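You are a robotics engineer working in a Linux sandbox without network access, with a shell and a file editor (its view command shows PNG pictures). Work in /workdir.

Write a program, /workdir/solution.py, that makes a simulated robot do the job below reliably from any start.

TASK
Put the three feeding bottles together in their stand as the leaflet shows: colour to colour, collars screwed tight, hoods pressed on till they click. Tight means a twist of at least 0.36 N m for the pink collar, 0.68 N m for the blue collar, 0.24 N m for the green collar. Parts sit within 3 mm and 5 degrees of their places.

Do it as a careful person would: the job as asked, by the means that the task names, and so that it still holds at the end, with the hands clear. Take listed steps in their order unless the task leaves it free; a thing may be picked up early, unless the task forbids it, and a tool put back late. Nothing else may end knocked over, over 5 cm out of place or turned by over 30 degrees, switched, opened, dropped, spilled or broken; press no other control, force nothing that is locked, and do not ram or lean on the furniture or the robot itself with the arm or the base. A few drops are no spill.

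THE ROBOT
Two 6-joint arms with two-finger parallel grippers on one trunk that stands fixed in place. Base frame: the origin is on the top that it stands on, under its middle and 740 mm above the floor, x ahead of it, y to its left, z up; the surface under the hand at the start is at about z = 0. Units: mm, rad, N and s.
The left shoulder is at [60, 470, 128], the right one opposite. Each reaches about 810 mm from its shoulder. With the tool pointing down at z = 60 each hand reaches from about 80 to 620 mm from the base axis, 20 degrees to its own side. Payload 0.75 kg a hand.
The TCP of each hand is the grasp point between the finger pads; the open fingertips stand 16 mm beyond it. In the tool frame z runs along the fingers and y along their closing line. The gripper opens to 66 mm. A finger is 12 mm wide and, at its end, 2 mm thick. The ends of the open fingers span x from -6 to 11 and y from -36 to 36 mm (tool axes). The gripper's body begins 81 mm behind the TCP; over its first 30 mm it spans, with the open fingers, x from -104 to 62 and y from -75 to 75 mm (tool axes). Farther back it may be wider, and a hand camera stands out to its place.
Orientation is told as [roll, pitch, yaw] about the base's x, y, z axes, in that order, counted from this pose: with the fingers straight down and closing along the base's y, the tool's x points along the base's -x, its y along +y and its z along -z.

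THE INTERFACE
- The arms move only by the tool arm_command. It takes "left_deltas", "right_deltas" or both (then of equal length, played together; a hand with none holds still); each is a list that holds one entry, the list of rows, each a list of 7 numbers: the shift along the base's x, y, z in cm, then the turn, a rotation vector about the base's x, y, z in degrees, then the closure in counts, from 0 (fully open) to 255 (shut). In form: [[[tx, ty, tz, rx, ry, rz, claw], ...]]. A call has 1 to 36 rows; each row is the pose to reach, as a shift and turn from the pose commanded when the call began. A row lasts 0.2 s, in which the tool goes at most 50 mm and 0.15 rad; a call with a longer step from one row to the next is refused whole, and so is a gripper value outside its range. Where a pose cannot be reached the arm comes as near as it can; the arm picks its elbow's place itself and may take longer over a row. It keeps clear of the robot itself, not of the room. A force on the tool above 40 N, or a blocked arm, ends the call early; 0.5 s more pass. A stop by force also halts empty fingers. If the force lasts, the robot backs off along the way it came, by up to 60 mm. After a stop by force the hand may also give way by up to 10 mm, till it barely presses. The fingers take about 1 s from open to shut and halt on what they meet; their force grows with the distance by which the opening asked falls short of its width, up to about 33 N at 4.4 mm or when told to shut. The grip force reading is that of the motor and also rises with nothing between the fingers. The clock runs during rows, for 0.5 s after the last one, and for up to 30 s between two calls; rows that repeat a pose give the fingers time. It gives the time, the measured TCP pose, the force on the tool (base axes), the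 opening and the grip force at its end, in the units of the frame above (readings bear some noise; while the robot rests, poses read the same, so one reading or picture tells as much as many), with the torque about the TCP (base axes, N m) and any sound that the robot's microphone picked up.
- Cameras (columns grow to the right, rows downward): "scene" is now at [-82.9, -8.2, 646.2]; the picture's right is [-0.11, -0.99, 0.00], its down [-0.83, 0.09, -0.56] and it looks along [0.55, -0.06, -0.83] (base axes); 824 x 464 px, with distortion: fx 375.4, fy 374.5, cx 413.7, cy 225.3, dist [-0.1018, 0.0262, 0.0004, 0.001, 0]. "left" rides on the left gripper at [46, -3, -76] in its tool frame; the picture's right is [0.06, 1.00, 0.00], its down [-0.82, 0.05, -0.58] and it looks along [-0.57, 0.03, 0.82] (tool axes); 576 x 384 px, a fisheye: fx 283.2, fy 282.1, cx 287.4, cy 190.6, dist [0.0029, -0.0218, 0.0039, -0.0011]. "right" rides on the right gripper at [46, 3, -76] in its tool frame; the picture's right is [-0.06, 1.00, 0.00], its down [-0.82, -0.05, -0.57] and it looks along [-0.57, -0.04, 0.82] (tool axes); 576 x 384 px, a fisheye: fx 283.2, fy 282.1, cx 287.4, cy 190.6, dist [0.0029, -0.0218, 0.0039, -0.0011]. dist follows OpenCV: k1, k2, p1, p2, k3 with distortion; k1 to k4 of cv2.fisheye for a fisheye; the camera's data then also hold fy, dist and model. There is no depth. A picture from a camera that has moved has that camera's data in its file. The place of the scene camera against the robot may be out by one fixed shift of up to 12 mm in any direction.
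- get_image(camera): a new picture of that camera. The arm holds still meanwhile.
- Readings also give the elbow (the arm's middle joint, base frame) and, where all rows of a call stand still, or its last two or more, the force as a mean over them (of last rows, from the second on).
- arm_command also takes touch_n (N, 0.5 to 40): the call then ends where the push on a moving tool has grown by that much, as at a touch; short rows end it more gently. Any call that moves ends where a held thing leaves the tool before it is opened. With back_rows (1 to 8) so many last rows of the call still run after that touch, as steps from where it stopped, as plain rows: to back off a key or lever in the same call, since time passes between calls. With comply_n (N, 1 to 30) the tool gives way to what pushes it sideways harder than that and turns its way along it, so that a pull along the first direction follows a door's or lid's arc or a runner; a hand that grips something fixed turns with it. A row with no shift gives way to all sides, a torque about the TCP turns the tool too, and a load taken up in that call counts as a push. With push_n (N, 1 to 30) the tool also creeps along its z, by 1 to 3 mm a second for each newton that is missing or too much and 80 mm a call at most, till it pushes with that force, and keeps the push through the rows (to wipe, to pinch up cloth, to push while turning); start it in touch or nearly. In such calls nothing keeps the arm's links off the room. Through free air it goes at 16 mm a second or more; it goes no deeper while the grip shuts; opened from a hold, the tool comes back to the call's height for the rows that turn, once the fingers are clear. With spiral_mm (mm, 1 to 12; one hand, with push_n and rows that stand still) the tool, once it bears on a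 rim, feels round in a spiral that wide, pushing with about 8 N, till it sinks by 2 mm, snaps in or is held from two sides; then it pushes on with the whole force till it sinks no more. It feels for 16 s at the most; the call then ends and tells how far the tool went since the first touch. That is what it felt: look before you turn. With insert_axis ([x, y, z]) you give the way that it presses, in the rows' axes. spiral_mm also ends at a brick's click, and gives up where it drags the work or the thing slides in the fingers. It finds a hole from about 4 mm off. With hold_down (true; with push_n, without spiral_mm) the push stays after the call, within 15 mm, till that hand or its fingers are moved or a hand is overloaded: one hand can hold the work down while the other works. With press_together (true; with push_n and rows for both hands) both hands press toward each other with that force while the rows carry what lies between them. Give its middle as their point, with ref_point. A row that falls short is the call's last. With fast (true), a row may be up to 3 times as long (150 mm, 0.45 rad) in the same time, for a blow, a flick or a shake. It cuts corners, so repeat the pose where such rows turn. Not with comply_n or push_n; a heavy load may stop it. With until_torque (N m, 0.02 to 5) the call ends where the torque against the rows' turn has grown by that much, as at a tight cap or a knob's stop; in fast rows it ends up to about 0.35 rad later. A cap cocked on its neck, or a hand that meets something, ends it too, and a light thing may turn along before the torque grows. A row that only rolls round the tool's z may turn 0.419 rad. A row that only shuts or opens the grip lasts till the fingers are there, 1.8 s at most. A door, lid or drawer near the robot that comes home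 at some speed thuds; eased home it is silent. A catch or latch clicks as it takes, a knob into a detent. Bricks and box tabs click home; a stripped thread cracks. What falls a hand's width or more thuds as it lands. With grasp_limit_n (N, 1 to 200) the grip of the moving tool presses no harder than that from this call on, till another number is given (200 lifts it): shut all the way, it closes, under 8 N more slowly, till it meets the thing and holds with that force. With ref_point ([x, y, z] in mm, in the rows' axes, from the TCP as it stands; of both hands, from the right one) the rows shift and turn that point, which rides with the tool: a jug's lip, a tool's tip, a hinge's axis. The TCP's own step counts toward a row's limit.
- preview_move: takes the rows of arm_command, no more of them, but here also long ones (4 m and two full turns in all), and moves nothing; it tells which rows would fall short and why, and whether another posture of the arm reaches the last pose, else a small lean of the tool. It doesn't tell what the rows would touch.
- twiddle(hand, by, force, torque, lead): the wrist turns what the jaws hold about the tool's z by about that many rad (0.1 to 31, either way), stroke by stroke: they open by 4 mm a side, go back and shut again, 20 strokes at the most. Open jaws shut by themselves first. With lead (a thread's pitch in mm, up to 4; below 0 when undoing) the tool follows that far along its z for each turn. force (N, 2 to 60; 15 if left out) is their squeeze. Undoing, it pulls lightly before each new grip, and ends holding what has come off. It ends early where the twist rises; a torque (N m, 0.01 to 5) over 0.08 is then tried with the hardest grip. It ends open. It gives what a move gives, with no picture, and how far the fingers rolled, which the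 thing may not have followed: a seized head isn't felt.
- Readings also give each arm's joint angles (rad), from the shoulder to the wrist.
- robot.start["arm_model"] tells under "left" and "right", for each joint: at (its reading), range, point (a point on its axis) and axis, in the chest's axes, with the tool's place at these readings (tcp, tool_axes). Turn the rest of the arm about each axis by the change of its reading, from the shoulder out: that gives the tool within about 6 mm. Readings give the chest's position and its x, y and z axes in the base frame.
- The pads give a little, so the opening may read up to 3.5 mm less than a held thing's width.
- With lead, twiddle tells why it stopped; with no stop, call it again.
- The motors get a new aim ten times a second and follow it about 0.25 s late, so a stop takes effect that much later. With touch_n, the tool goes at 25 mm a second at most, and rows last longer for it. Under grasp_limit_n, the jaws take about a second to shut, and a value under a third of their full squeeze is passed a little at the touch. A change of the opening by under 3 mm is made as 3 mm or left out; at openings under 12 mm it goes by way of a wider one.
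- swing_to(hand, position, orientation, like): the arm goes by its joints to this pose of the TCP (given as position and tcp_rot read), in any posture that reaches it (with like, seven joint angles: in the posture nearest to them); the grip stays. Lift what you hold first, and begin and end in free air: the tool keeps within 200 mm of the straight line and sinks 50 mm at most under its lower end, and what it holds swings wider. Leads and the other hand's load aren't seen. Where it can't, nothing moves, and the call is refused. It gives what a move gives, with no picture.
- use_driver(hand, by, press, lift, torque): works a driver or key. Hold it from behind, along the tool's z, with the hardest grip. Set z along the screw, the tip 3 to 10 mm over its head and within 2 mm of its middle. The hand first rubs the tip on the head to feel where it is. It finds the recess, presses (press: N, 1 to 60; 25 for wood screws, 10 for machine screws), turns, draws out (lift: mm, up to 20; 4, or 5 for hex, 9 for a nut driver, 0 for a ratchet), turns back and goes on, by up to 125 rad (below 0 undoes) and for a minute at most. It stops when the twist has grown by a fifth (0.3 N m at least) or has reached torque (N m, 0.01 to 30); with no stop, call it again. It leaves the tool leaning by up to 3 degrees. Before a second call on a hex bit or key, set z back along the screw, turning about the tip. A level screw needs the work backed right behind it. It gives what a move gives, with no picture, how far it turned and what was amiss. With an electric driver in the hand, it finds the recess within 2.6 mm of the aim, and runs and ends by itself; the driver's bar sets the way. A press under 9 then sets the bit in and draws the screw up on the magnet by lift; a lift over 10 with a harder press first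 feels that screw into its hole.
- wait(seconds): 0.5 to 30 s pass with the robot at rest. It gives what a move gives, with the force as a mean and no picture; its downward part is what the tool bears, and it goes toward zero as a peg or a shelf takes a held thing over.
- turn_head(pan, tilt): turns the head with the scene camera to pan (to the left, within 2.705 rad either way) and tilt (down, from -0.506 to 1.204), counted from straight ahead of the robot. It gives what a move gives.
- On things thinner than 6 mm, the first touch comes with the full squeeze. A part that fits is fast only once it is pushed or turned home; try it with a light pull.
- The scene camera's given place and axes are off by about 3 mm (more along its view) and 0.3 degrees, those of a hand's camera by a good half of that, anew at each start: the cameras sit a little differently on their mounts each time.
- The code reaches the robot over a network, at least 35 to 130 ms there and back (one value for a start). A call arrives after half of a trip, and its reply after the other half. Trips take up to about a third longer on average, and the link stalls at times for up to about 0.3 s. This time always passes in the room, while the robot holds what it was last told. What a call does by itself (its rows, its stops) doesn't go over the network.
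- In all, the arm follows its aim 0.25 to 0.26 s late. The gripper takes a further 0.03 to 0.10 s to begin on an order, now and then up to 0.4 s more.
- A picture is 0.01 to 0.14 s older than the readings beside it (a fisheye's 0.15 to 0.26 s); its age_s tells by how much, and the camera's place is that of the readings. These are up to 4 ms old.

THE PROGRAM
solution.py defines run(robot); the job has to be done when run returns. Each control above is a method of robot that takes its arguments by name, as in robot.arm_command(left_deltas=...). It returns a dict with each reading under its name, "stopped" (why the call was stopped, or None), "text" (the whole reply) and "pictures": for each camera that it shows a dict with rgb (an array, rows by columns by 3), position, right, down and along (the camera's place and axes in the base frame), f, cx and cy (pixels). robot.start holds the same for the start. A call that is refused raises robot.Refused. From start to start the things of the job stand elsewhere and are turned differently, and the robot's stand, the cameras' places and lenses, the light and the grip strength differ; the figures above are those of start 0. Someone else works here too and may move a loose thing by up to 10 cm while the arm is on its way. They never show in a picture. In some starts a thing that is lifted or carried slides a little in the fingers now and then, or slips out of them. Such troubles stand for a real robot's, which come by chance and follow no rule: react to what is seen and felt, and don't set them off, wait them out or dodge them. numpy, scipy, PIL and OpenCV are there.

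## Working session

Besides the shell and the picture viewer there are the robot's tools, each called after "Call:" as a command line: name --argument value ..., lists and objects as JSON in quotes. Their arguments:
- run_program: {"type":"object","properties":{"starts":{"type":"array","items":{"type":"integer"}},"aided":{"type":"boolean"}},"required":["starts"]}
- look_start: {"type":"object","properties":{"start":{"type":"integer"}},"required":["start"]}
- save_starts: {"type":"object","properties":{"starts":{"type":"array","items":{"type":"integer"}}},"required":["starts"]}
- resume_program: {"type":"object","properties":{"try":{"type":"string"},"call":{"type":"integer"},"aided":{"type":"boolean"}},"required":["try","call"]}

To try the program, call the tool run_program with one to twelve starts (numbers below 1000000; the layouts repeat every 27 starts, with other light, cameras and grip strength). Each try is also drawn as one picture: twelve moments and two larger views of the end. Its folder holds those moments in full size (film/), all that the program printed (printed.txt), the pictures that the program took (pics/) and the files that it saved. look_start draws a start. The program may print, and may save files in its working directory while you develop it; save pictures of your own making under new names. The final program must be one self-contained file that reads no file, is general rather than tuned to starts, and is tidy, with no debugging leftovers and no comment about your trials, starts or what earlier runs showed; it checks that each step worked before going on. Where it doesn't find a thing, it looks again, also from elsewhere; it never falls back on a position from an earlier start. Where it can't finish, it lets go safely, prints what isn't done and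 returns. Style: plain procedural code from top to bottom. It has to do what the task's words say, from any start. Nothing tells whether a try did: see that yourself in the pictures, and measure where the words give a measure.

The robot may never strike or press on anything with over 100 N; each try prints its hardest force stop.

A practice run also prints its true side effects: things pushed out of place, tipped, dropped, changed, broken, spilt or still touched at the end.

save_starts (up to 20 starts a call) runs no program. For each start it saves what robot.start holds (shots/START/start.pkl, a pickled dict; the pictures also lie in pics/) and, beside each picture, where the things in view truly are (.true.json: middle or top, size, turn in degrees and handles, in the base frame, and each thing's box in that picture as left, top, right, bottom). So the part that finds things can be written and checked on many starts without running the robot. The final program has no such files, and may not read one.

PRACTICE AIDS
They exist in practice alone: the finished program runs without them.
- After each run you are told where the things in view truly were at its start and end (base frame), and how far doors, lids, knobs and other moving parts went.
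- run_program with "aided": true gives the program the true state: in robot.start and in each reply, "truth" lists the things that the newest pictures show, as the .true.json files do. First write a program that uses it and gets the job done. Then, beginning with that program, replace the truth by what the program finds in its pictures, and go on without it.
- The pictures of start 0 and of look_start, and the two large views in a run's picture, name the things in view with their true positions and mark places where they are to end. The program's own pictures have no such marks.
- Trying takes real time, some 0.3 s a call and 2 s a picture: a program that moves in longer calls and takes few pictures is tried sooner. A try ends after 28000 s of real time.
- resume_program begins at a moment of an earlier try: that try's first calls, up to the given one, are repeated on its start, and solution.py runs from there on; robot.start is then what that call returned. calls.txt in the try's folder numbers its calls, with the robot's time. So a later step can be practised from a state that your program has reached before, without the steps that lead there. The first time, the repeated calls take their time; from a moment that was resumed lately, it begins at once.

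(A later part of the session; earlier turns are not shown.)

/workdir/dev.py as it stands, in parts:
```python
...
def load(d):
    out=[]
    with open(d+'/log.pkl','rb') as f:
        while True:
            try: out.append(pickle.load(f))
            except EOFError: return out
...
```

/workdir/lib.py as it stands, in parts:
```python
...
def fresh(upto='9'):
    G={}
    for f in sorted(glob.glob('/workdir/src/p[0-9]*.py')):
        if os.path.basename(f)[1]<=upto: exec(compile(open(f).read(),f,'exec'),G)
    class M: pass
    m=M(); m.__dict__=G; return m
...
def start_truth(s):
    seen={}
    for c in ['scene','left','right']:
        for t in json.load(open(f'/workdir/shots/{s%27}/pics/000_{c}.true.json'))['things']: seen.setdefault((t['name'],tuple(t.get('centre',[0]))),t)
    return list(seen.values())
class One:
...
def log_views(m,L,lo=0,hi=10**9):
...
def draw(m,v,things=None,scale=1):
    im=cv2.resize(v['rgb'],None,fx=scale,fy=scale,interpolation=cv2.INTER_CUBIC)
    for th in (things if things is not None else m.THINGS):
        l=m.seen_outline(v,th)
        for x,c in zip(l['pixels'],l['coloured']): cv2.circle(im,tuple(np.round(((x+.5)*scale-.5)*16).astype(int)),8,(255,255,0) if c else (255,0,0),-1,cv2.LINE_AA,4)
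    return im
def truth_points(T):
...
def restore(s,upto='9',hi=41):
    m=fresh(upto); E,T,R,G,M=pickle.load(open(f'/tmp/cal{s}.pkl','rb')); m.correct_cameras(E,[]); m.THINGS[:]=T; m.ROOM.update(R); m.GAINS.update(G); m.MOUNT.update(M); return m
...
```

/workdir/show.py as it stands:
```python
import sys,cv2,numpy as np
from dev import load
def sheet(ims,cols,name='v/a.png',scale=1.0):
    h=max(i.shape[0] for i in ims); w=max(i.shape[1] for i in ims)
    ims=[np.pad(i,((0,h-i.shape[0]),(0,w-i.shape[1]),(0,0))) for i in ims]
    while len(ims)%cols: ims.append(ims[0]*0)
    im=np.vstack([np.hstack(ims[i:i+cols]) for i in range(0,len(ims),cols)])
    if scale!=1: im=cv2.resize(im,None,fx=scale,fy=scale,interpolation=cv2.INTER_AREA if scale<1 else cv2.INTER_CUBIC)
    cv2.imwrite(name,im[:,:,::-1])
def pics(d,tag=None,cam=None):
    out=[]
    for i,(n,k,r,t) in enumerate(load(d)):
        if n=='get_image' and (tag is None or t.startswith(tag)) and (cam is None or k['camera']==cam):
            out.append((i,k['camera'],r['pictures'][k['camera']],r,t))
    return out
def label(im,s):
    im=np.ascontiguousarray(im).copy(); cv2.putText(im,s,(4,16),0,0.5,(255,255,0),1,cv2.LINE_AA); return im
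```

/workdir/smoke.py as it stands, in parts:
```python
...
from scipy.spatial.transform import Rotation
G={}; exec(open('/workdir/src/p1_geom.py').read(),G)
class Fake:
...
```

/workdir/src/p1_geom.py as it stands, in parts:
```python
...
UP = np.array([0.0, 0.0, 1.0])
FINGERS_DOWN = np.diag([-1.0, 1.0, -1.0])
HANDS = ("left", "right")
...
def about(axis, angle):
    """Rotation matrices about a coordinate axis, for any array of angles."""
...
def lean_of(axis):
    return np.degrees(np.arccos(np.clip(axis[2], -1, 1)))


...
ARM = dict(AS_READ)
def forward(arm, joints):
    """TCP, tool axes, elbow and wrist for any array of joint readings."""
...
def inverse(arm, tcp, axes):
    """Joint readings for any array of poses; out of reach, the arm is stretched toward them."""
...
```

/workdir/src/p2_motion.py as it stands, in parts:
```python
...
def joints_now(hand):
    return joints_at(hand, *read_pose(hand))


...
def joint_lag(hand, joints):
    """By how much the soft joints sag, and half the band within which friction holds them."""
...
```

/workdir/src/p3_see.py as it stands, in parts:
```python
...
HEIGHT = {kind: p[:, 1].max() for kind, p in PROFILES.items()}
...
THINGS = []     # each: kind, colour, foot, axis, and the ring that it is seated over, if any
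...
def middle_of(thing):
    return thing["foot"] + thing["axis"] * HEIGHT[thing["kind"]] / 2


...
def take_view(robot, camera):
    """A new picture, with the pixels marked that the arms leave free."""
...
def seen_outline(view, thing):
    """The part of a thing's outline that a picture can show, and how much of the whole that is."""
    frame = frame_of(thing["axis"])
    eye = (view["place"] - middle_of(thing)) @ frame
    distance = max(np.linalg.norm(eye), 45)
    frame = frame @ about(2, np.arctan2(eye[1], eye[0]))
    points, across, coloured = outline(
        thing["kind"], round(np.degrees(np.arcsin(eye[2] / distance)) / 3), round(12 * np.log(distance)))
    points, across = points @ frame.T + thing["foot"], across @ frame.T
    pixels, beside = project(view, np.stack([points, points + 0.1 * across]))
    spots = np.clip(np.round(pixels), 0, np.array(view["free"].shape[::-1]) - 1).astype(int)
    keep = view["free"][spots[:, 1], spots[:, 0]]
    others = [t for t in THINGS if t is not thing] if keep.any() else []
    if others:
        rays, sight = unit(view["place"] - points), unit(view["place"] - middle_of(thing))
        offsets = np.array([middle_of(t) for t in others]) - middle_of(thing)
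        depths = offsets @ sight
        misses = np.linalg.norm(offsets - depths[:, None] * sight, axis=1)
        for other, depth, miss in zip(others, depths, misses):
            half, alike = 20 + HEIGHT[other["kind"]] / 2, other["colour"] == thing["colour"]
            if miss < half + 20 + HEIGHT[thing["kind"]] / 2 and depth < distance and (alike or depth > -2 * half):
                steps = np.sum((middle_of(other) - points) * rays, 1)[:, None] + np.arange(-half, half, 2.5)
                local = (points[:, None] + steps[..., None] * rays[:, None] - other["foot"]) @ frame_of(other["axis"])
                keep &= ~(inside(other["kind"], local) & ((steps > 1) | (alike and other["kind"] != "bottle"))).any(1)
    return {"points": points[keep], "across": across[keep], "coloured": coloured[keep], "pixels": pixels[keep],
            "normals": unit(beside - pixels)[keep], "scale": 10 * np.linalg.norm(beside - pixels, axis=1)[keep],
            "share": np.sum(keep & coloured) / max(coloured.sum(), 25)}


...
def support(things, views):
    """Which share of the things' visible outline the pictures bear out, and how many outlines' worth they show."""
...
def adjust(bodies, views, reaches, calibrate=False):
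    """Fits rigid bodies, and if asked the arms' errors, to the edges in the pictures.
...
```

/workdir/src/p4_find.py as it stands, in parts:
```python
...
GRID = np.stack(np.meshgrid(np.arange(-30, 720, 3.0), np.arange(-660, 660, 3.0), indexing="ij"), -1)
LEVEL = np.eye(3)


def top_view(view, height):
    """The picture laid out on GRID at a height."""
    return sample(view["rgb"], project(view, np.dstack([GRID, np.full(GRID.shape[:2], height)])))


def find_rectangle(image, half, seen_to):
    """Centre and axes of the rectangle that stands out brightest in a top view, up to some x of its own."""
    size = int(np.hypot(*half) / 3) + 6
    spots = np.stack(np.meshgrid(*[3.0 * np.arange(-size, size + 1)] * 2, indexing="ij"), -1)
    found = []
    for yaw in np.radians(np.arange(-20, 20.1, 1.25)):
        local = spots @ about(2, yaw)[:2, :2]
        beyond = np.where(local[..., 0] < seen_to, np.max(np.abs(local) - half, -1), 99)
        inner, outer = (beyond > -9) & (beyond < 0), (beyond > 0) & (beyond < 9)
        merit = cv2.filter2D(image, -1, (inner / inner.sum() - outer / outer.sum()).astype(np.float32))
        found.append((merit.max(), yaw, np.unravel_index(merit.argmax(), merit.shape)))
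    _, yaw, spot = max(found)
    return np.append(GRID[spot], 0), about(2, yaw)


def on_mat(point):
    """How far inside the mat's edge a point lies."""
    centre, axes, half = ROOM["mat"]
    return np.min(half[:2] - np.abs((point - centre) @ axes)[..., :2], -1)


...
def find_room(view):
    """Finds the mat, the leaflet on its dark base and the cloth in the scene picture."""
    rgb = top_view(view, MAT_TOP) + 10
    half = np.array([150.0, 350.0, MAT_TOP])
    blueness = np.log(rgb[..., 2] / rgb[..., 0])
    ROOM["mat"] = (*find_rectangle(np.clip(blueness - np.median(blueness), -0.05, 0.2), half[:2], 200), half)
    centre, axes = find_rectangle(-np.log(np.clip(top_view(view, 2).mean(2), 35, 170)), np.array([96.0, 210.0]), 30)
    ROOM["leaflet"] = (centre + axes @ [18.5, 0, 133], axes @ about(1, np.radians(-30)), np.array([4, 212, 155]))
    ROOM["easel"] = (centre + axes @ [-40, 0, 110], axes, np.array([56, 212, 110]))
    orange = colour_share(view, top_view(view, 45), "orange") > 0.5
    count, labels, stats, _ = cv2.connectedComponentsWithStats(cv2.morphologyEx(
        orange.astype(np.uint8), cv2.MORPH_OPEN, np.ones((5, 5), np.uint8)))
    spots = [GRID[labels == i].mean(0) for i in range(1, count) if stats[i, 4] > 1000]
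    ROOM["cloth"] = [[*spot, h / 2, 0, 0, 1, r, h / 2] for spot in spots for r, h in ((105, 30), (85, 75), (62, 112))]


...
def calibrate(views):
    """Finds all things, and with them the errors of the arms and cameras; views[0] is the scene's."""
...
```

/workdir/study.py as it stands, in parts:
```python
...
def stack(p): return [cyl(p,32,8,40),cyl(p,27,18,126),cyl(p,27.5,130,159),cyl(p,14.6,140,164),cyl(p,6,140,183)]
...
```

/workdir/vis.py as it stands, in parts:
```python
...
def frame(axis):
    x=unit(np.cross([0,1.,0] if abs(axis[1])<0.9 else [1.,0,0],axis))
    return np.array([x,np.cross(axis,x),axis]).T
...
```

```bash
cd /workdir; python3 - <<'EOF'
p='src/p4_find.py'; s=open(p).read()
a=s.index('def find_rectangle'); b=s.index('def on_mat')
s=s[:a]+'''def find_rectangle(image, half, seen_to):
    """Centre and axes of the bright rectangle in a top view; its edge shows up to some x of its own."""
    slopes = np.array(np.gradient(cv2.GaussianBlur(image, (0, 0), 1)))
    slopes /= np.linalg.norm(slopes, axis=0) + 0.015
    size = int(np.hypot(*half) / 3) + 4
    spots = np.stack(np.meshgrid(*[3.0 * np.arange(-size, size + 1)] * 2, indexing="ij"), -1)
    found = []
    for yaw in np.radians(np.arange(-18, 18.1, 1.2)):
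        local = spots @ about(2, yaw)[:2, :2]
        filled = np.clip(0.5 - np.max(np.abs(local) - half, -1) / 6, 0, 1).astype(np.float32)
        merit = sum(cv2.filter2D(a, -1, b * (local[..., 0] < seen_to)) for a, b in zip(slopes, np.gradient(filled)))
        found.append((merit.max(), yaw, np.unravel_index(merit.argmax(), merit.shape)))
    _, yaw, spot = max(found)
    return np.append(GRID[spot], 0), about(2, yaw)


'''+s[b:]
s=s.replace("np.clip(blueness - np.median(blueness), -0.05, 0.2)","blueness").replace("-np.log(np.clip(top_view(view, 2).mean(2), 35, 170))","-np.log(top_view(view, 2).mean(2) + 15)").replace("210.0]), 30)","210.0]), 70)")
open(p,'w').write(s)
EOF
cat > t10.py <<'EOF'
from lib import *
for s in [0,2,4,5,9,12,13,14,15,19,23,26]:
    m=restore(s); V=log_views(m,load(f'runs/018_start{s}'),0,6); t=time.process_time(); m.find_room(V[0]); T=start_truth(s)
    lf=[t for t in T if t['name']=='bottle leaflet'][0]; mt=[t for t in T if t['name']=='bottle mat'][0]
    print(s,(m.ROOM['easel'][0]-m.ROOM['easel'][1]@[-40,0,110]-lf['centre'])[:2].round(0),round(np.degrees(np.arcsin(m.ROOM['easel'][1][1,0]))+90-lf['yaw']),'mat',(m.ROOM['mat'][0]-mt['centre'])[:2].round(0),round(time.process_time()-t,1),end=' | ')
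print()
for s in range(27):
    m=fresh(); st=pickle.load(open(f'shots/{s}/start.pkl','rb')); m.READING.update(st); v=m.take_view(One(st),'scene'); m.GAINS['scene']=np.ones(3); m.find_room(v); T=start_truth(s)
    lf=[t for t in T if t['name']=='bottle leaflet'][0]; mt=[t for t in T if t['name']=='bottle mat'][0]
    print(s,(m.ROOM['easel'][0]-m.ROOM['easel'][1]@[-40,0,110]-lf['centre'])[:2].round(0),round(np.degrees(np.arcsin(m.ROOM['easel'][1][1,0]))+90-lf['yaw']),(m.ROOM['mat'][0]-mt['centre'])[:2].round(0),len(m.ROOM['cloth']),end=' | ')
EOF
python3 t10.py
cat > t11.py <<'EOF'
from lib import *
m=restore(12); ims=[]
G=lambda c:np.array(c)+[6,1,0]+np.cross([0,0,np.radians(0.1)],np.array(c)-[450,0,0])
for d,items in [('009_start12',[(12,'blue bottle'),(16,'blue bottle'),(26,'blue bottle'),(33,'blue bottle'),(36,'blue bottle'),(41,'latex teat'),(45,'latex teat'),(54,'latex teat'),(62,'latex teat'),(67,'blue collar'),(71,'blue collar'),(80,'blue collar'),(83,'blue collar'),(90,'blue collar')]),('014_start12',[(19,'blue hood'),(23,'blue hood'),(25,'blue hood'),(33,'blue hood'),(41,'blue hood'),(63,'blue hood')])]:
    V={v['i']:v for v in log_views(m,load('runs/'+d))}
    for i,n in items:
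        v=V[i]; tp=min([x for x in truth_points(v['truth']) if x[0]==n],key=lambda x:np.linalg.norm(x[1]-v['place']),default=None)
        if tp is None: print(i,n,'no truth'); continue
        col,kind=n.split(); th=dict(kind=kind,colour=col,axis=m.UP,foot=G(tp[1])-m.UP*m.HEIGHT[kind]/2+[1.5,-1.5,1.5],ring=None); m.THINGS[:]=[th]
        m.adjust([([th],[4,4,4,4,4,4],np.eye(3))],[v],(5,3,2,2))
        print(i,n,v['tag'],'dist',round(np.linalg.norm(tp[1]-v['place'])),'err',(m.middle_of(th)-G(tp[1])).round(1),'lean',round(m.lean_of(th['axis']),1),tp[2],np.round(m.support([th],[v]),2))
        ims.append(label(draw(m,v,[th])[:330,80:500],str(i)))
sheet(ims,5,scale=0.85)
EOF
python3 t11.py
```

```text
0 [-6. -3.] 1 mat [ 47. 296.] 0.8 | 2 [0. 0.] 0 mat [-1. -1.] 0.9 | 4 [-5. -3.] 0 mat [  53. -489.] 0.8 | 5 [-6. -2.] 0 mat [-4. -3.] 0.9 | 9 [-2.  0.] 0 mat [0. 0.] 1.0 | 12 [4. 1.] 0 mat [2. 2.] 0.9 | 13 [-2.  1.] -1 mat [-1.  4.] 0.9 | 14 [-1.  2.] 0 mat [-1.  5.] 0.9 | 15 [-10.   0.] 0 mat [-9.  2.] 0.9 | 19 [-6. -5.] 0 mat [-4.  2.] 0.9 | 23 [-8.  5.] 1 mat [ 44. 301.] 0.9 | 26 [-3.  2.] 0 mat [-3.  2.] 0.9 | 
0 [-9.  0.] 1 [ 38. 290.] 3 | 1 [-9.  8.] 0 [-9.  4.] 3 | 2 [ 0. -3.] 0 [-1. -1.] 3 | 3 [ 5. 13.] 0 [ 2. 11.] 3 | 4 [ 4. -6.] 0 [  53. -492.] 3 | 5 [-3. -8.] 0 [-4. -6.] 3 | 6 [ 248. -105.] 3 [59. -3.] 3 | 7 [4. 7.] 1 [5. 5.] 3 | 8 [-8. -4.] 0 [ 43. 177.] 3 | 9 [268. -48.] 2 [ 9. -3.] 3 | 10 [7. 5.] 0 [5. 4.] 3 | 11 [234. 142.] 3 [-4. -1.] 3 | 12 [16.  4.] -1 [11.  5.] 3 | 13 [ 4. 13.] 0 [ 2. 13.] 3 | 14 [ 251. -250.] -8 [8. 5.] 6 | 15 [-13.  -3.] 0 [-12.  -4.] 3 | 16 [-13.  -3.] 0 [-11.  -5.] 3 | 17 [-1.  6.] 1 [ 50. 299.] 3 | 18 [-1. -7.] 0 [-1. -8.] 3 | 19 [-12.  -5.] 0 [-10.   2.] 3 | 20 [ 8. -3.] 1 [ 8. -1.] 3 | 21 [-14.  -5.] 0 [  89. -619.] 3 | 22 [ 1. -6.]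 1 [ 0. -6.] 3 | 23 [ 1. 11.] 1 [ 2. 10.] 3 | 24 [-6.  0.] 1 [ 47. 289.] 3 | 25 [-6. -2.] 0 [-11.   2.] 3 | 26 [-3.  8.] 0 [-3.  5.] 3 | 12 blue bottle pre dist 111 err [ 0.4  0.1 -0.3] lean 0.3 0 [0.94 1.  ]
16 blue bottle held dist 112 err [-0.6 -0.   1.1] lean 1.0 1 [0.9  0.93]
26 blue bottle  dist 114 err [-0.9 -0.8  1.8] lean 0.6 0 [1.07 0.91]
33 blue bottle  dist 113 err [ 0.1 -0.9  1.1] lean 0.9 0 [1.04 0.93]
36 blue bottle  dist 179 err [ 0.4  0.3 -1. ] lean 1.0 0 [0.9 1. ]
41 latex teat pre dist 90 err [0.3 0.3 1.2] lean 0.3 0 [0.99 0.93]
45 latex teat held dist 90 err [ 2.6  0.7 -2.9] lean 8.0 0 [0.54 0.61]
54 latex teat  dist 91 err [ 1.4  2.3 -2.4] lean 5.0 0 [0.56 0.68]
62 latex teat  dist 155 err [-0.3 -0.4  1.6] lean 0.3 0 [1. 1.]
67 blue collar pre dist 90 err [ 0.6  1.1 -0.2] lean 0.5 0 [0.91 0.94]
71 blue collar held dist 90 err [0.6 1.3 0.6] lean 0.3 1 [0.81 0.73]
80 blue collar  dist 91 err [0.6 0.6 0.3] lean 0.5 0 [0.99 0.7 ]
83 blue collar  dist 91 err [1.  0.1 0.7] lean 0.4 0 [0.9  0.72]
90 blue collar  dist 92 err [0.3 0.9 0.3] lean 0.5 0 [0.73 0.74]
19 blue hood pre dist 90 err [1.  1.2 1.2] lean 0.4 0 [0.95 0.96]
23 blue hood held dist 89 err [0.8 1.1 1.2] lean 1.2 1 [0.86 0.74]
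25 blue hood  dist 87 err [0.1 1.1 0.7] lean 0.2 0 [0.73 0.71]
33 blue hood  dist 87 err [-0.2  1.4  1.3] lean 0.3 1 [0.88 0.68]
41 blue hood  dist 86 err [0.2 0.7 0.4] lean 5.5 0 [0.82 0.71]
63 blue hood  dist 86 err [1.4 0.6 0.4] lean 2.8 1 [0.56 0.77]
```

```bash
cd /workdir; python3 - <<'EOF'
p='src/p4_find.py'; s=open(p).read()
a=s.index('def find_rectangle'); b=s.index('def on_mat')
s=s[:a]+'''def find_rectangle(image, typical, half, seen_to):
    """Centre and axes of a bright rectangle in a top view, from its typical pixels and its edge up to some x."""
    slopes = np.array(np.gradient(cv2.GaussianBlur(image, (0, 0), 1)))
    slopes /= np.linalg.norm(slopes, axis=0) + 0.015
    filling = cv2.blur(typical.astype(np.float32), tuple(int(h / 1.5) for h in half[::-1]), borderType=cv2.BORDER_CONSTANT)
    size = int(np.hypot(*half) / 3) + 4
    spots = np.stack(np.meshgrid(*[3.0 * np.arange(-size, size + 1)] * 2, indexing="ij"), -1)
    found = []
    for yaw in np.radians(np.arange(-18, 18.1, 1.2)):
        local = spots @ about(2, yaw)[:2, :2]
        filled = np.clip(0.5 - np.max(np.abs(local) - half, -1) / 6, 0, 1).astype(np.float32)
        merit = sum(cv2.filter2D(a, -1, b * (local[..., 0] < seen_to)) for a, b in zip(slopes, np.gradient(filled)))
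        merit *= filling > 0.8 * filling.max()
        found.append((merit.max(), yaw, np.unravel_index(merit.argmax(), merit.shape)))
    _, yaw, spot = max(found)
    return np.append(GRID[spot], 0), about(2, yaw)


'''+s[b:]
a=s.index('    rgb = top_view(view, MAT_TOP) + 10'); b=s.index('    ROOM["leaflet"] =')
s=s[:a]+'''    rgb = top_view(view, MAT_TOP) + 15
    blueness = np.log(rgb[..., 2] / rgb[..., 0])
    half = np.array([150.0, 350.0, MAT_TOP])
    ROOM["mat"] = (*find_rectangle(blueness, blueness > np.percentile(blueness, 76), half[:2], 200), half)
    grey = top_view(view, 2).mean(2) + 15
    dark = (grey < 0.55 * np.median(grey)) & (np.abs(GRID[..., 1]) < 350)
    centre, axes = find_rectangle(-np.log(grey), dark, np.array([96.0, 210.0]), 70)
'''+s[b:]
open(p,'w').write(s)
EOF
python3 t10.py
```

```text
0 [-6. -3.] 1 mat [-4.  2.] 0.9 | 2 [0. 0.] 0 mat [-1. -1.] 0.9 | 4 [-5. -3.] 0 mat [53. -3.] 0.9 | 5 [-6. -2.] 0 mat [-4. -3.] 0.9 | 9 [-2.  0.] 0 mat [0. 0.] 0.9 | 12 [4. 1.] 0 mat [2. 2.] 0.9 | 13 [-2.  1.] -1 mat [-1.  4.] 0.8 | 14 [-1.  2.] 0 mat [-1.  5.] 0.9 | 15 [-10.   0.] 0 mat [-9.  2.] 0.9 | 19 [-6. -5.] 0 mat [-4.  2.] 0.9 | 23 [-8.  5.] 1 mat [-7.  7.] 0.9 | 26 [-3.  2.] 0 mat [-3.  2.] 0.9 | 
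0 [-9.  0.] 1 [-10.   2.] 3 | 1 [-9.  8.] 0 [-9.  4.] 3 | 2 [ 0. -3.] 0 [ 2. -1.] 3 | 3 [ 5. 13.] 0 [ 2. 11.] 3 | 4 [ 4. -6.] 0 [ 2. -9.] 3 | 5 [-3. -8.] 0 [-4. -6.] 3 | 6 [20. -3.] -4 [8. 0.] 3 | 7 [4. 7.] 1 [5. 5.] 3 | 8 [-8. -4.] 0 [43. -3.] 3 | 9 [13. -3.] 2 [ 9. -3.] 3 | 10 [7. 5.] 0 [5. 4.] 3 | 11 [27. -2.] 2 [-4. -1.] 3 | 12 [16.  4.] -1 [11.  5.] 3 | 13 [ 4. 13.] 0 [ 2. 13.] 3 | 14 [35.  8.] 2 [8. 5.] 6 | 15 [-13.  -3.] 0 [-12.  -4.] 3 | 16 [-13.  -3.] 0 [-11.  -5.] 3 | 17 [-1.  6.] 1 [-1.  5.] 3 | 18 [-1. -7.] 0 [-1. -8.] 3 | 19 [-12.  -5.] 0 [-10.   2.] 3 | 20 [ 8. -3.] 1 [ 8. -1.] 3 | 21 [-14.  -5.] 0 [-16.  -4.] 3 | 22 [ 1. -6.] 1 [ 0. -6.] 3 | 23 [ 1. 11.] 1 [ 2. 13.] 3 | 24 [-6.  0.] 1 [50. 97.] 3 | 25 [-6. -2.] 0 [-11.   2.] 3 | 26 [-3.  8.] 0 [-3.  5.] 3 | 
```

View /workdir/v/a.png

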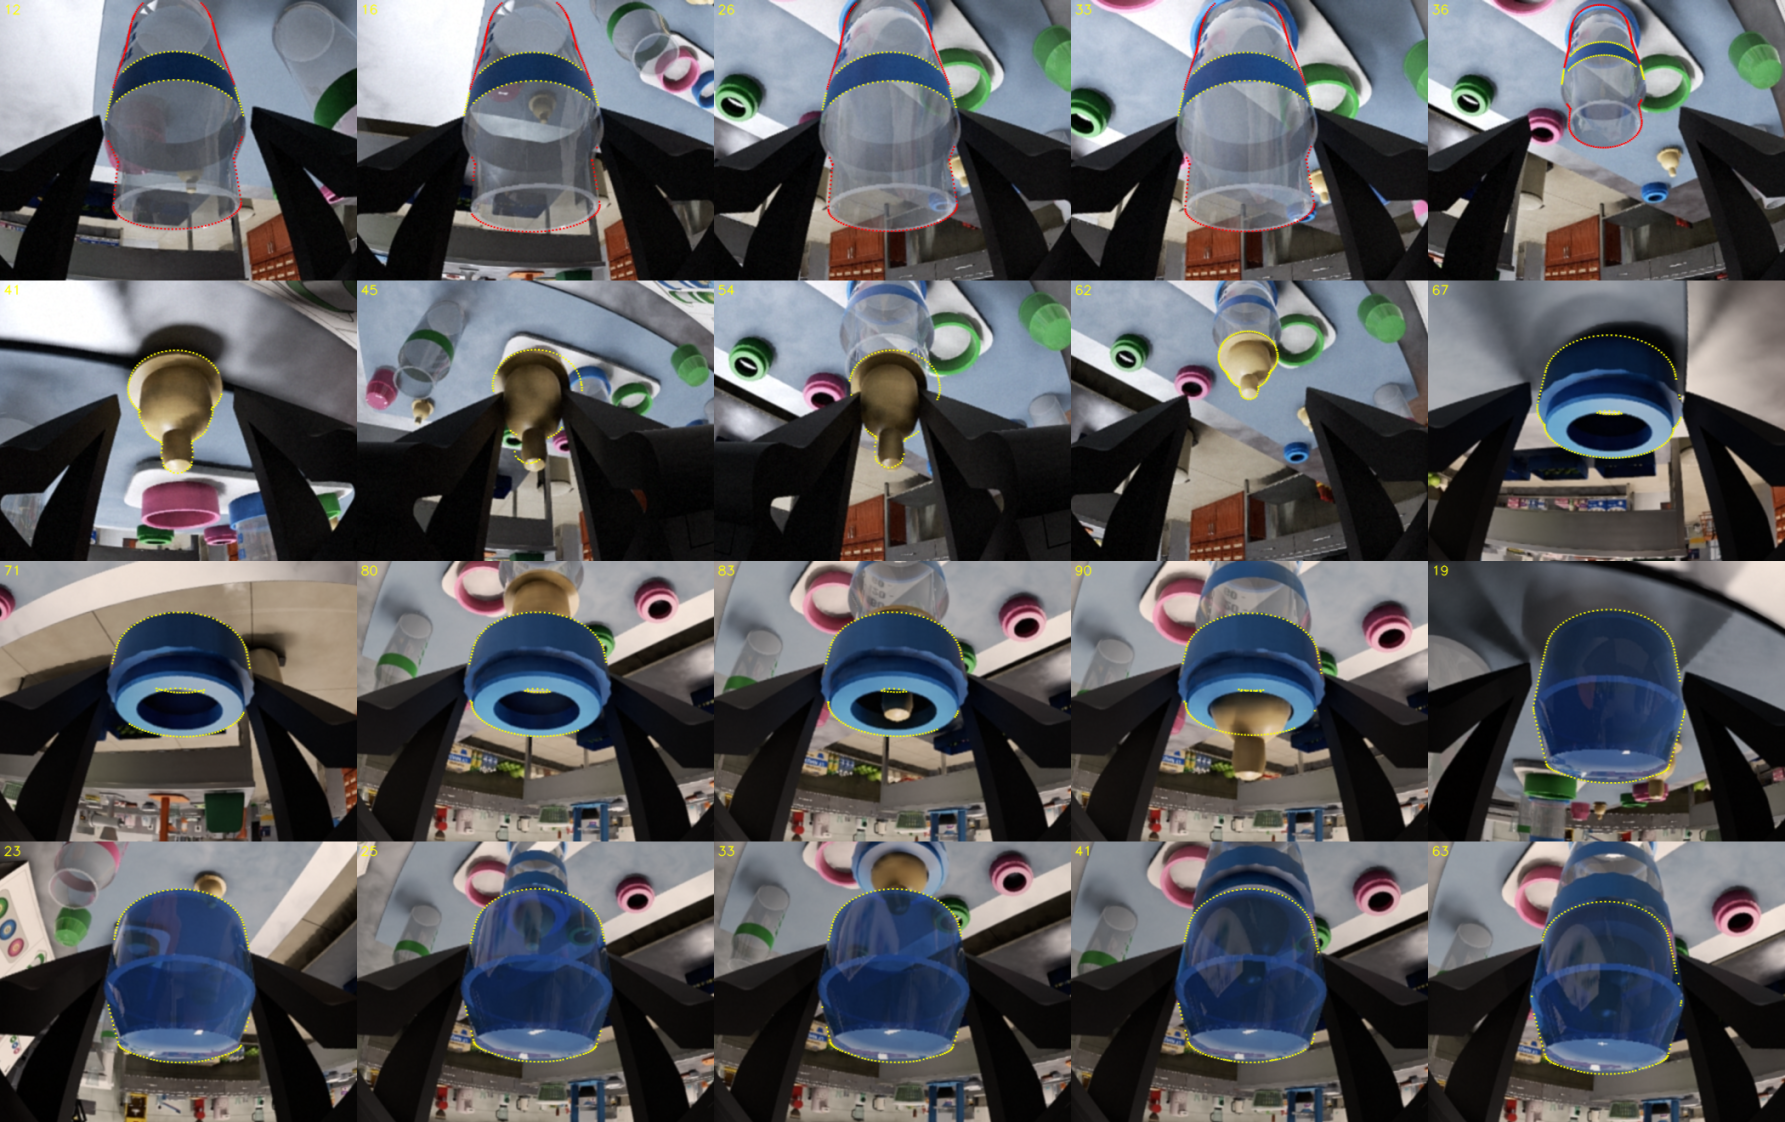

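```bash
cd /workdir; python3 - <<'EOF'
p='src/p4_find.py'; s=open(p).read()
s=s.replace("merit *= filling > 0.8 * filling.max()","merit *= filling ** 3")
open(p,'w').write(s)
p='src/p3_see.py'; s=open(p).read()
s=s.replace('''    points, across = points @ frame.T + thing["foot"], across @ frame.T
''','''    points, across = points @ frame.T @ thing.get("squash", LEVEL) + thing["foot"], across @ frame.T
''')
open(p,'w').write(s)
p='src/p4_find.py'; s=open(p).read(); s=s.replace("LEVEL = np.eye(3)\n",""); open(p,'w').write(s)
p='src/p1_geom.py'; s=open(p).read(); s=s.replace("FINGERS_DOWN = np","LEVEL = np.eye(3)\nFINGERS_DOWN = np"); open(p,'w').write(s)
EOF
python3 t10.py
cat > t12.py <<'EOF'
from lib import *
m=restore(12); ims=[]
G=lambda c:np.array(c)+[6,1,0]+np.cross([0,0,np.radians(0.1)],np.array(c)-[450,0,0])
V={v['i']:v for v in log_views(m,load('runs/009_start12'))}
for i in (45,54,59):
  for sq in (0.8,0.84,0.88):
        v=V[i]; n='latex teat'; tp=min([x for x in truth_points(v['truth']) if x[0]==n],key=lambda x:np.linalg.norm(x[1]-v['place']))
        R=m.forward(m.ARM['right'],v['joints'])[1]
        col,kind=n.split(); th=dict(kind=kind,colour=col,axis=m.UP,foot=G(tp[1])-m.UP*m.HEIGHT[kind]/2+[1.5,-1.5,1.5],ring=None,squash=np.eye(3)-(1-sq)*np.outer(R[:,1],R[:,1])); m.THINGS[:]=[th]
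        m.adjust([([th],[4,4,4,4,4,4],np.eye(3))],[v],(5,3,2,2))
        print(i,sq,'err',(m.middle_of(th)-G(tp[1])).round(1),'lean',round(m.lean_of(th['axis']),1),tp[2],np.round(m.support([th],[v]),2))
EOF
python3 t12.py; cat exp.py | tail -60; cat runs/016_start12/out.txt | cut -c1-230 | tail -40
```

```text
0 [-6.  0.] 1 mat [-4.  2.] 0.8 | 2 [0. 3.] 0 mat [-1. -1.] 0.8 | 4 [-5. -3.] 0 mat [-4. -3.] 0.8 | 5 [-6. -2.] 0 mat [-4. -3.] 0.9 | 9 [-2.  0.] 0 mat [0. 0.] 0.8 | 12 [4. 1.] 0 mat [2. 2.] 0.9 | 13 [1. 1.] -1 mat [-1.  4.] 0.8 | 14 [-1.  5.] 0 mat [-1.  5.] 0.9 | 15 [-13.   0.] 0 mat [-9.  2.] 0.9 | 19 [-6. -5.] 0 mat [-4.  2.] 0.9 | 23 [-8.  5.] 1 mat [-7.  7.] 0.8 | 26 [-6.  2.] 0 mat [-3.  2.] 0.9 | 
0 [-9.  0.] 1 [-10.  -1.] 3 | 1 [-9.  8.] 0 [-9.  4.] 3 | 2 [0. 0.] 0 [-1. -1.] 3 | 3 [ 5. 13.] 0 [ 2. 11.] 3 | 4 [ 4. -6.] 0 [ 2. -9.] 3 | 5 [-3. -8.] 0 [-4. -6.] 3 | 6 [5. 0.] 1 [8. 0.] 3 | 7 [7. 4.] 0 [5. 5.] 3 | 8 [-8. -4.] 0 [-2. -3.] 3 | 9 [13. -3.] 2 [ 9. -3.] 3 | 10 [7. 5.] 0 [5. 7.] 3 | 11 [-15.  -2.] 2 [-4.  2.] 3 | 12 [13.  4.] -1 [11.  5.] 3 | 13 [ 4. 13.] 0 [ 2. 13.] 3 | 14 [-10.   5.] 6 [8. 5.] 6 | 15 [-16.   0.] 0 [-12.  -4.] 3 | 16 [-16.  -3.] 1 [-11.  -5.] 3 | 17 [2. 6.] 1 [-1.  5.] 3 | 18 [ 2. -7.] 0 [-1. -8.] 3 | 19 [-12.  -5.] 0 [-10.   2.] 3 | 20 [ 8. -3.] 1 [ 8. -1.] 3 | 21 [-14.  -5.] 0 [-16.  -4.] 3 | 22 [ 1. -6.] 1 [ 0. -6.] 3 | 23 [ 4. 11.] 1 [ 2. 10.] 3 | 24 [-6.  0.] 1 [-1. -2.] 3 | 25 [-9.  1.] 0 [-11.   2.] 3 | 26 [-3.  8.] 0 [-3.  5.] 3 | 45 0.8 err [-0.2 -0.6  1.5] lean 0.4 0 [0.95 0.55]
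45 0.84 err [ 0.5 -0.4  0.6] lean 1.8 0 [0.95 0.53]
45 0.88 err [ 1.3  0.1 -0.5] lean 2.4 0 [0.77 0.58]
54 0.8 err [ 0.  -0.5  1. ] lean 0.2 0 [1.   0.54]
54 0.84 err [0.4 0.  0.2] lean 2.0 0 [0.98 0.55]
54 0.88 err [ 0.8  0.5 -0.8] lean 4.4 0 [0.74 0.59]
59 0.8 err [-0.2 -0.2  1. ] lean 0.8 1 [1.   0.57]
59 0.84 err [0.2 0.4 0.1] lean 1.3 1 [0.98 0.56]
59 0.88 err [ 0.6  1.1 -0.9] lean 2.9 1 [0.81 0.61]
KQ=np.array([43,265,227,10.5,37,10.4])
def setup(robot,s):
    r=init(robot); C=pickle.load(open('/workdir/calib.pkl','rb'))
    for h in SIDE: CAL[h]=C[s,h][0]
    return r
def tfk(h,q):
    X=CAL[h]; p,R,_,_=fk(h,q+d(X[0])); B=Rot.from_rotvec(X[2,3:],degrees=True).as_matrix()
    return B@(p-shoulder(h))+shoulder(h)+X[2,:3],B@R
def tik(h,p,R):
    X=CAL[h]; B=Rot.from_rotvec(X[2,3:],degrees=True).as_matrix()
    q=ik(h,B.T@(p-shoulder(h)-X[2,:3])+shoulder(h),B.T@R)
    return None if q is None else q-d(X[0])
def qnow(r,h): return ik(h,*pose(r.last,h))
def now(r,h): return tfk(h,qnow(r,h))
def lead(h,q,s):
    p,R,e,w=fk(h,q); reach=np.linalg.norm(((w+p)/2-shoulder(h))[:2])
    b=-(reach-100)/520*0.022
    return np.array([0,b,-0.012,0,-0.002,0])+s*np.array([.0045,-0.65*b,.006,.004,.004,.005])
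def follow(r,h,poses,hold=1,force=None,**k):
    q0=qnow(r,h); path=[]; s=DIR[h]
    for p,R in poses:
        q=tik(h,p,R); dq=q-q0; s=np.where(np.abs(dq)>0.0007,np.sign(dq),s); q0=q
        ex=0 if force is None else jac(h,q).T@force/KQ
        path.append(fk(h,q+lead(h,q,s)+ex)[:2])
    DIR[h]=s
    return send(r,h,path+[path[-1]]*hold,**k)
def straight(r,h,p,R=None,step=20,**k):
    p0,R0=now(r,h); p=np.array(p,float); R=R0 if R is None else R
    rv=Rot.from_matrix(R@R0.T).as_rotvec(); n=int(max(np.linalg.norm(p-p0)/step,np.linalg.norm(rv)/0.1))+1
    return follow(r,h,[(p0+(p-p0)*i/n,Rot.from_rotvec(rv*i/n).as_matrix()@R0) for i in range(1,n+1)],**k)
def swing(r,h,p,R,**k):
    q0=qnow(r,h); q1=tik(h,np.array(p,float),R); n=int(max(np.linalg.norm(p-now(r,h)[0])/22,np.abs(q1-q0).sum()/0.11))+1
    return follow(r,h,[tfk(h,q0+(q1-q0)*i/n) for i in range(1,n+1)],**k)
def settle(r,h,p,R,tol=0.7,n=6):
    qd=tik(h,np.array(p,float),R); log=[]
    for i in range(n+1):
        q=qnow(r,h); e=p-now(r,h)[0]; log.append(round(float(np.linalg.norm(e)),1))
        if np.linalg.norm(e)<tol or i==n: break
        dq=qd-q; dq=np.where(np.abs(dq)>np.array([.0006,.0006,.001,.004,.002,.006]),dq,0)
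        s=np.where(dq!=0,np.sign(dq),DIR[h]); qc=ik(h,*CMD[h])+0.8*dq+0.7*(lead(h,q,s)-lead(h,q,DIR[h])); DIR[h]=s
        send(r,h,[fk(h,qc)[:2]]*2)
    print('   settle',log)
def grip(r,h,c,**k): return send(r,h,[CMD[h]]*2,claw=c,**k)
GP=np.array([3,0,8.])
def tcp(point,R): return np.array(point,float)-R@GP
def state(r,h,tag=''):
    p,R=now(r,h); print(r.n,tag,h,'gp',(p+R@GP).round(1),'F',r.last[h+'_force'],'T',r.last[h+'_ft_torque'],'w',r.last[h+'_width'],r.last[h+'_grip_force'])
def truth(r,*names,cam='scene'):
    x=snap(r,cam)
    print('   truth',[(t['name'],t['centre'],t['yaw'],t['tilt']) for t in x['truth'] if any(n in t['name'] for n in names)])
def pick(r,h,point,R,claw0=0,**k):
    p=tcp(point,R); up=p+[0,0,230-p[2]]-R[:,2]*[40,40,0]
    swing(r,h,up,R,claw=claw0); straight(r,h,p-R[:,2]*45,R); straight(r,h,p,R,step=10); settle(r,h,p,R); snap(r,h,'pre')
    grip(r,h,255,**k); state(r,h,'gripped'); straight(r,h,p+[0,0,30],R,step=10); straight(r,h,up,R); state(r,h,'lifted'); snap(r,h,'held')
def quiet():
    sys.stdout=open('out.txt','w',buffering=1)
def resume(robot,s,f):
    r=setup(robot,s); c,di,cl,n=pickle.load(open('/workdir/'+f,'rb')); CMD.update(c); DIR.update(di); CLAW.update(cl); r.n=n; return r
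def keep(r,f): pickle.dump((CMD,DIR,CLAW,r.n),open('/workdir/'+f,'wb'))
import sys
189 tight az 13.9 z 139.3 Fz 2.2 Tz 0.85 -0.67 rel 42.0 bot 7.0 1 1 60.0 teat [37.0]
191 press 8 az 13.0 z 139.2 Fz 7.1 Tz 0.33 -0.24 rel 41.0 bot 7.0 1 1 60.0 teat [37.0]
193 press 15 az 12.7 z 138.9 Fz 12.4 Tz 0.03 -0.21 rel 40.0 bot 7.0 1 1 60.0 teat [37.0]
195 press 22 az 12.9 z 138.5 Fz 20.4 Tz -0.05 0.0 rel 40.0 bot 7.0 1 1 60.0 teat [37.0]
197 turn 4 az 5.1 z 138.7 Fz 18.6 Tz 0.16 -0.13 rel 32.0 bot 8.0 1 1 60.0 teat [37.0]
199 turn -3 az -2.9 z 138.3 Fz 19.8 Tz 0.17 -0.12 rel 23.0 bot 8.0 1 1 60.0 teat [37.0]
201 turn -11 az -10.8 z 138.0 Fz 19.3 Tz 0.4 -0.29 rel 16.0 bot 8.0 0 0 60.0 teat [37.0]
203 turn -19 az -18.7 z 137.5 Fz 20.1 Tz 0.84 -0.71 rel 10.0 bot 7.0 0 0 60.0 teat [37.0]
205 unpressed az -20.0 z 137.8 Fz 2.5 Tz -0.25 0.35 rel 9.0 bot 7.0 0 0 60.0 teat [37.0]
207 free -23 az -21.1 z 138.3 Fz 0.5 Tz 1.33 -1.18 rel 9.0 bot 6.0 2 2 61.0 teat [37.0]
209 free -27 az -25.0 z 138.5 Fz 0.6 Tz 1.26 -1.19 rel 10.0 bot 5.0 2 2 61.0 teat [37.0]
211 free -23 az -24.2 z 138.0 Fz 2.4 Tz -0.5 0.35 rel 10.0 bot 6.0 0 0 60.0 teat [37.0]
213 free -19 az -21.0 z 138.0 Fz 2.6 Tz -1.18 1.05 rel 10.0 bot 7.0 1 1 60.0 teat [37.0]
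215 free -15 az -17.4 z 138.0 Fz 2.3 Tz -1.03 0.92 rel 10.0 bot 7.0 1 1 60.0 teat [37.0]
217 free -11 az -13.0 z 138.2 Fz 1.4 Tz -1.0 0.86 rel 11.0 bot 7.0 1 1 60.0 teat [37.0]
219 free -7 az -9.4 z 138.5 Fz 0.7 Tz -1.4 1.28 rel 10.0 bot 9.0 1 1 60.0 teat [37.0]
```

```bash
cd /workdir
cat > t13.py <<'EOF'
from lib import *
from scipy.spatial.transform import Rotation as Rot
np.set_printoptions(precision=1,suppress=True,linewidth=200)
rows=[]
for s in [0,2,4,5,9,12,13,14,15,19,23,26]:
    m=fresh('2'); L=load(f'runs/018_start{s}'); C={}; last={}
    for i,(n,k,r,t) in enumerate(L):
        if 'left_position' in r: m.READING.update(r)
        if n=='swing_to': C[k['hand']]=(np.array(k['position']),m.FINGERS_DOWN)
        if n=='arm_command':
            for h in m.HANDS:
                if h+'_deltas' in k:
                    a=np.array(k[h+'_deltas'][0]); p,R=C[h]
                    qs=m.inverse(m.AS_READ[h],p+10*a[:,:3],Rot.from_rotvec(a[:,3:6],degrees=True).as_matrix()@R); q0=m.inverse(m.AS_READ[h],p,R)
                    C[h]=(p+10*a[-1,:3],Rot.from_rotvec(a[-1,3:6],degrees=True).as_matrix()@R); q=m.joints_now(h)
                    if h in last and i<56: rows.append((s,i,len(a),(qs[-1]-q0)*1000,(q-last[h])*1000,(qs[-1]-q-m.joint_lag(h,q)[0])*1000,m.joint_lag(h,q)[1]*1000))
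                    last[h]=q
for r in rows:
    if r[0] in(0,13) and r[1]>41: print(r[0],r[1],r[2],'dcmd',r[3],'dq',r[4],'lag',r[5])
for j in range(6):
    for name,sel in(('long',lambda r:r[2]>4 and abs(r[3][j])>60),('short',lambda r:r[2]==2 and abs(r[4][j])>0.7 and abs(r[3][j])>0.5)):
        print(j,name,*['%+d: n=%d %.1f+-%.1f'%(sg,len(x),np.mean(x),np.std(x)) for sg in(1,-1) for x in [[r[5][j] for r in rows if sel(r) and np.sign(r[3][j])==sg] or [0]]],end='   |  ')
    x=[r[4][j] for r in rows if r[2]==2 and abs(r[3][j])<0.3]; print('idle',len(x),np.round(np.std(x),2),'band',np.mean([r[6][j] for r in rows]).round(1))
EOF
python3 t13.py
```

```text
0 42 8 dcmd [ 138.   576.8 -929.3 -205.9   97.8  614.7] dq [ 128.5  572.8 -924.7 -199.1  104.5  606. ] lag [ 2.1  3.   2.1  2.1 -4.6 -0.5]
0 44 5 dcmd [  -9.   -39.2  170.4   27.8 -146.   -54. ] dq [  -1.9  -14.7  153.3   29.9 -139.8  -48.9] lag [ -5.  -21.6  19.3   0.  -10.7  -5.7]
0 46 2 dcmd [  0.    0.  -17.  -16.1  22.2   0. ] dq [ -0.1  -2.9   0.2 -15.8  11.9  -0.4] lag [ -4.9 -18.8   2.1  -0.2  -0.4  -5.3]
0 47 2 dcmd [-0.  -0.  -1.2 14.5 -9.4 -0. ] dq [-0.6 -0.6  0.4 12.  -2.6 -3.5] lag [ -4.3 -18.2   0.5   2.2  -7.2  -1.7]
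0 48 2 dcmd [ 0.   0.   0.  -8.6 -1.5  0. ] dq [-0.1 -0.1 -1.  -8.5 -5.5 -0.3] lag [ -4.2 -18.1   1.6   2.1  -3.2  -1.5]
0 49 4 dcmd [  0.    0.4  49.5  13.9 -38.1 -13.4] dq [ -0.7  -1.4  32.2  10.5 -31.3 -11.9] lag [ -3.5 -16.2  18.9   5.5 -10.   -3.1]
0 50 6 dcmd [ 153.4 -267.9  185.2 -290.6  377.1  506.9] dq [ 146.3 -279.6  198.9 -282.7  363.3  497.4] lag [ 3.6 -8.8  5.2 -2.5  3.8  6.4]
0 52 5 dcmd [   0.    18.4  134.     8.3 -141.6   -1.3] dq [   0.    -1.9  134.3    4.7 -140.2    0.7] lag [ 3.6 11.5  4.8  1.1  2.4  4.4]
0 54 2 dcmd [ -0.   -0.    2.3 -11.7   8.7  -0. ] dq [  0.4  -0.1   6.3 -11.9   5.3   0.2] lag [ 3.2 11.6  0.8  1.4  5.8  4.3]
0 55 2 dcmd [  0.    0.  -14.   12.8 -10.4   0. ] dq [-0.   0.8 -1.8 12.4 -5.4 -0.1] lag [  3.3  10.8 -11.3   1.8   0.7   4.4]
13 42 8 dcmd [ 138.   576.8 -929.3 -205.9   97.8  614.7] dq [ 125.1  566.8 -914.8 -196.5   93.3  597.9] lag [ 2.9  4.3 -0.5  1.8  1.8  3. ]
13 44 5 dcmd [  -9.   -39.2  170.4   27.8 -146.   -54. ] dq [  -1.   -14.4  153.7   28.9 -135.1  -49.2] lag [ -5.2 -20.6  16.3   0.7  -9.1  -1.9]
13 46 2 dcmd [  0.    0.  -18.  -15.4  21.5   0. ] dq [  0.1  -3.5   0.6 -18.5  15.7   0. ] lag [ -5.3 -17.2  -2.2   3.7  -3.3  -1.9]
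13 47 2 dcmd [ -0.   -0.   -1.4  17.1 -15.1  -0. ] dq [-0.1 -0.5 -7.6 18.5 -8.7 -0.7] lag [ -5.2 -16.6   3.9   2.4  -9.7  -1.2]
13 48 2 dcmd [  0.    0.   17.4 -14.2  -0.    0. ] dq [ -0.3  -1.2   6.4 -14.6  -6.6   0. ] lag [ -4.9 -15.5  14.9   2.8  -3.1  -1.3]
13 49 4 dcmd [  0.    0.4  39.3  13.9 -38.1 -13.4] dq [ -0.3  -0.   39.5  16.9 -33.   -9.7] lag [ -4.6 -15.1  14.7  -0.3  -8.2  -5. ]
13 50 6 dcmd [ 153.4 -267.9  179.2 -288.4  381.9  506.9] dq [ 143.1 -276.3  187.5 -288.   368.9  497.1] lag [  5.7 -10.8   6.4  -0.7   4.8   4.8]
13 52 5 dcmd [   0.    -0.4  134.     8.3 -141.6   -1.3] dq [   3.7    0.   125.8    4.6 -128.9    7.1] lag [  2.  -11.2  14.6   3.1  -7.9  -3.6]
13 54 2 dcmd [  0.   -0.    5.4 -13.8  -0.    0. ] dq [-0.3 -0.4  6.8 -7.6 -3.4 -2.9] lag [  2.2 -10.8  13.2  -3.1  -4.5  -0.7]
13 55 2 dcmd [0.  0.  0.  8.1 9.3 0. ] dq [ 0.1  0.1  6.1 -0.1 -0.  -0.4] lag [  2.1 -10.9   7.1   5.1   4.9  -0.3]
0 long +1: n=120 5.8+-2.0 -1: n=84 -5.2+-1.8   |  0 short +1: n=1 0.0+-0.0 -1: n=1 0.0+-0.0   |  idle 59 0.96 band 4.5
1 long +1: n=120 7.5+-3.3 -1: n=84 -11.9+-3.1   |  1 short +1: n=1 0.0+-0.0 -1: n=1 0.0+-0.0   |  idle 59 1.6 band 9.4
2 long +1: n=108 10.6+-4.4 -1: n=108 -5.9+-5.0   |  2 short +1: n=15 7.6+-5.1 -1: n=18 -3.7+-5.9   |  idle 10 3.29 band 6.0
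3 long +1: n=84 4.1+-4.0 -1: n=84 -3.2+-3.5   |  3 short +1: n=20 4.0+-3.0 -1: n=31 -0.7+-2.8   |  idle 4 0.73 band 4.0
4 long +1: n=96 2.5+-4.0 -1: n=108 -1.7+-4.2   |  4 short +1: n=31 1.7+-4.1 -1: n=20 -3.3+-4.0   |  idle 6 2.89 band 4.0
5 long +1: n=108 7.3+-3.0 -1: n=96 -5.6+-3.1   |  5 short +1: n=1 0.0+-0.0 -1: n=1 0.0+-0.0   |  idle 59 2.29 band 5.0
```

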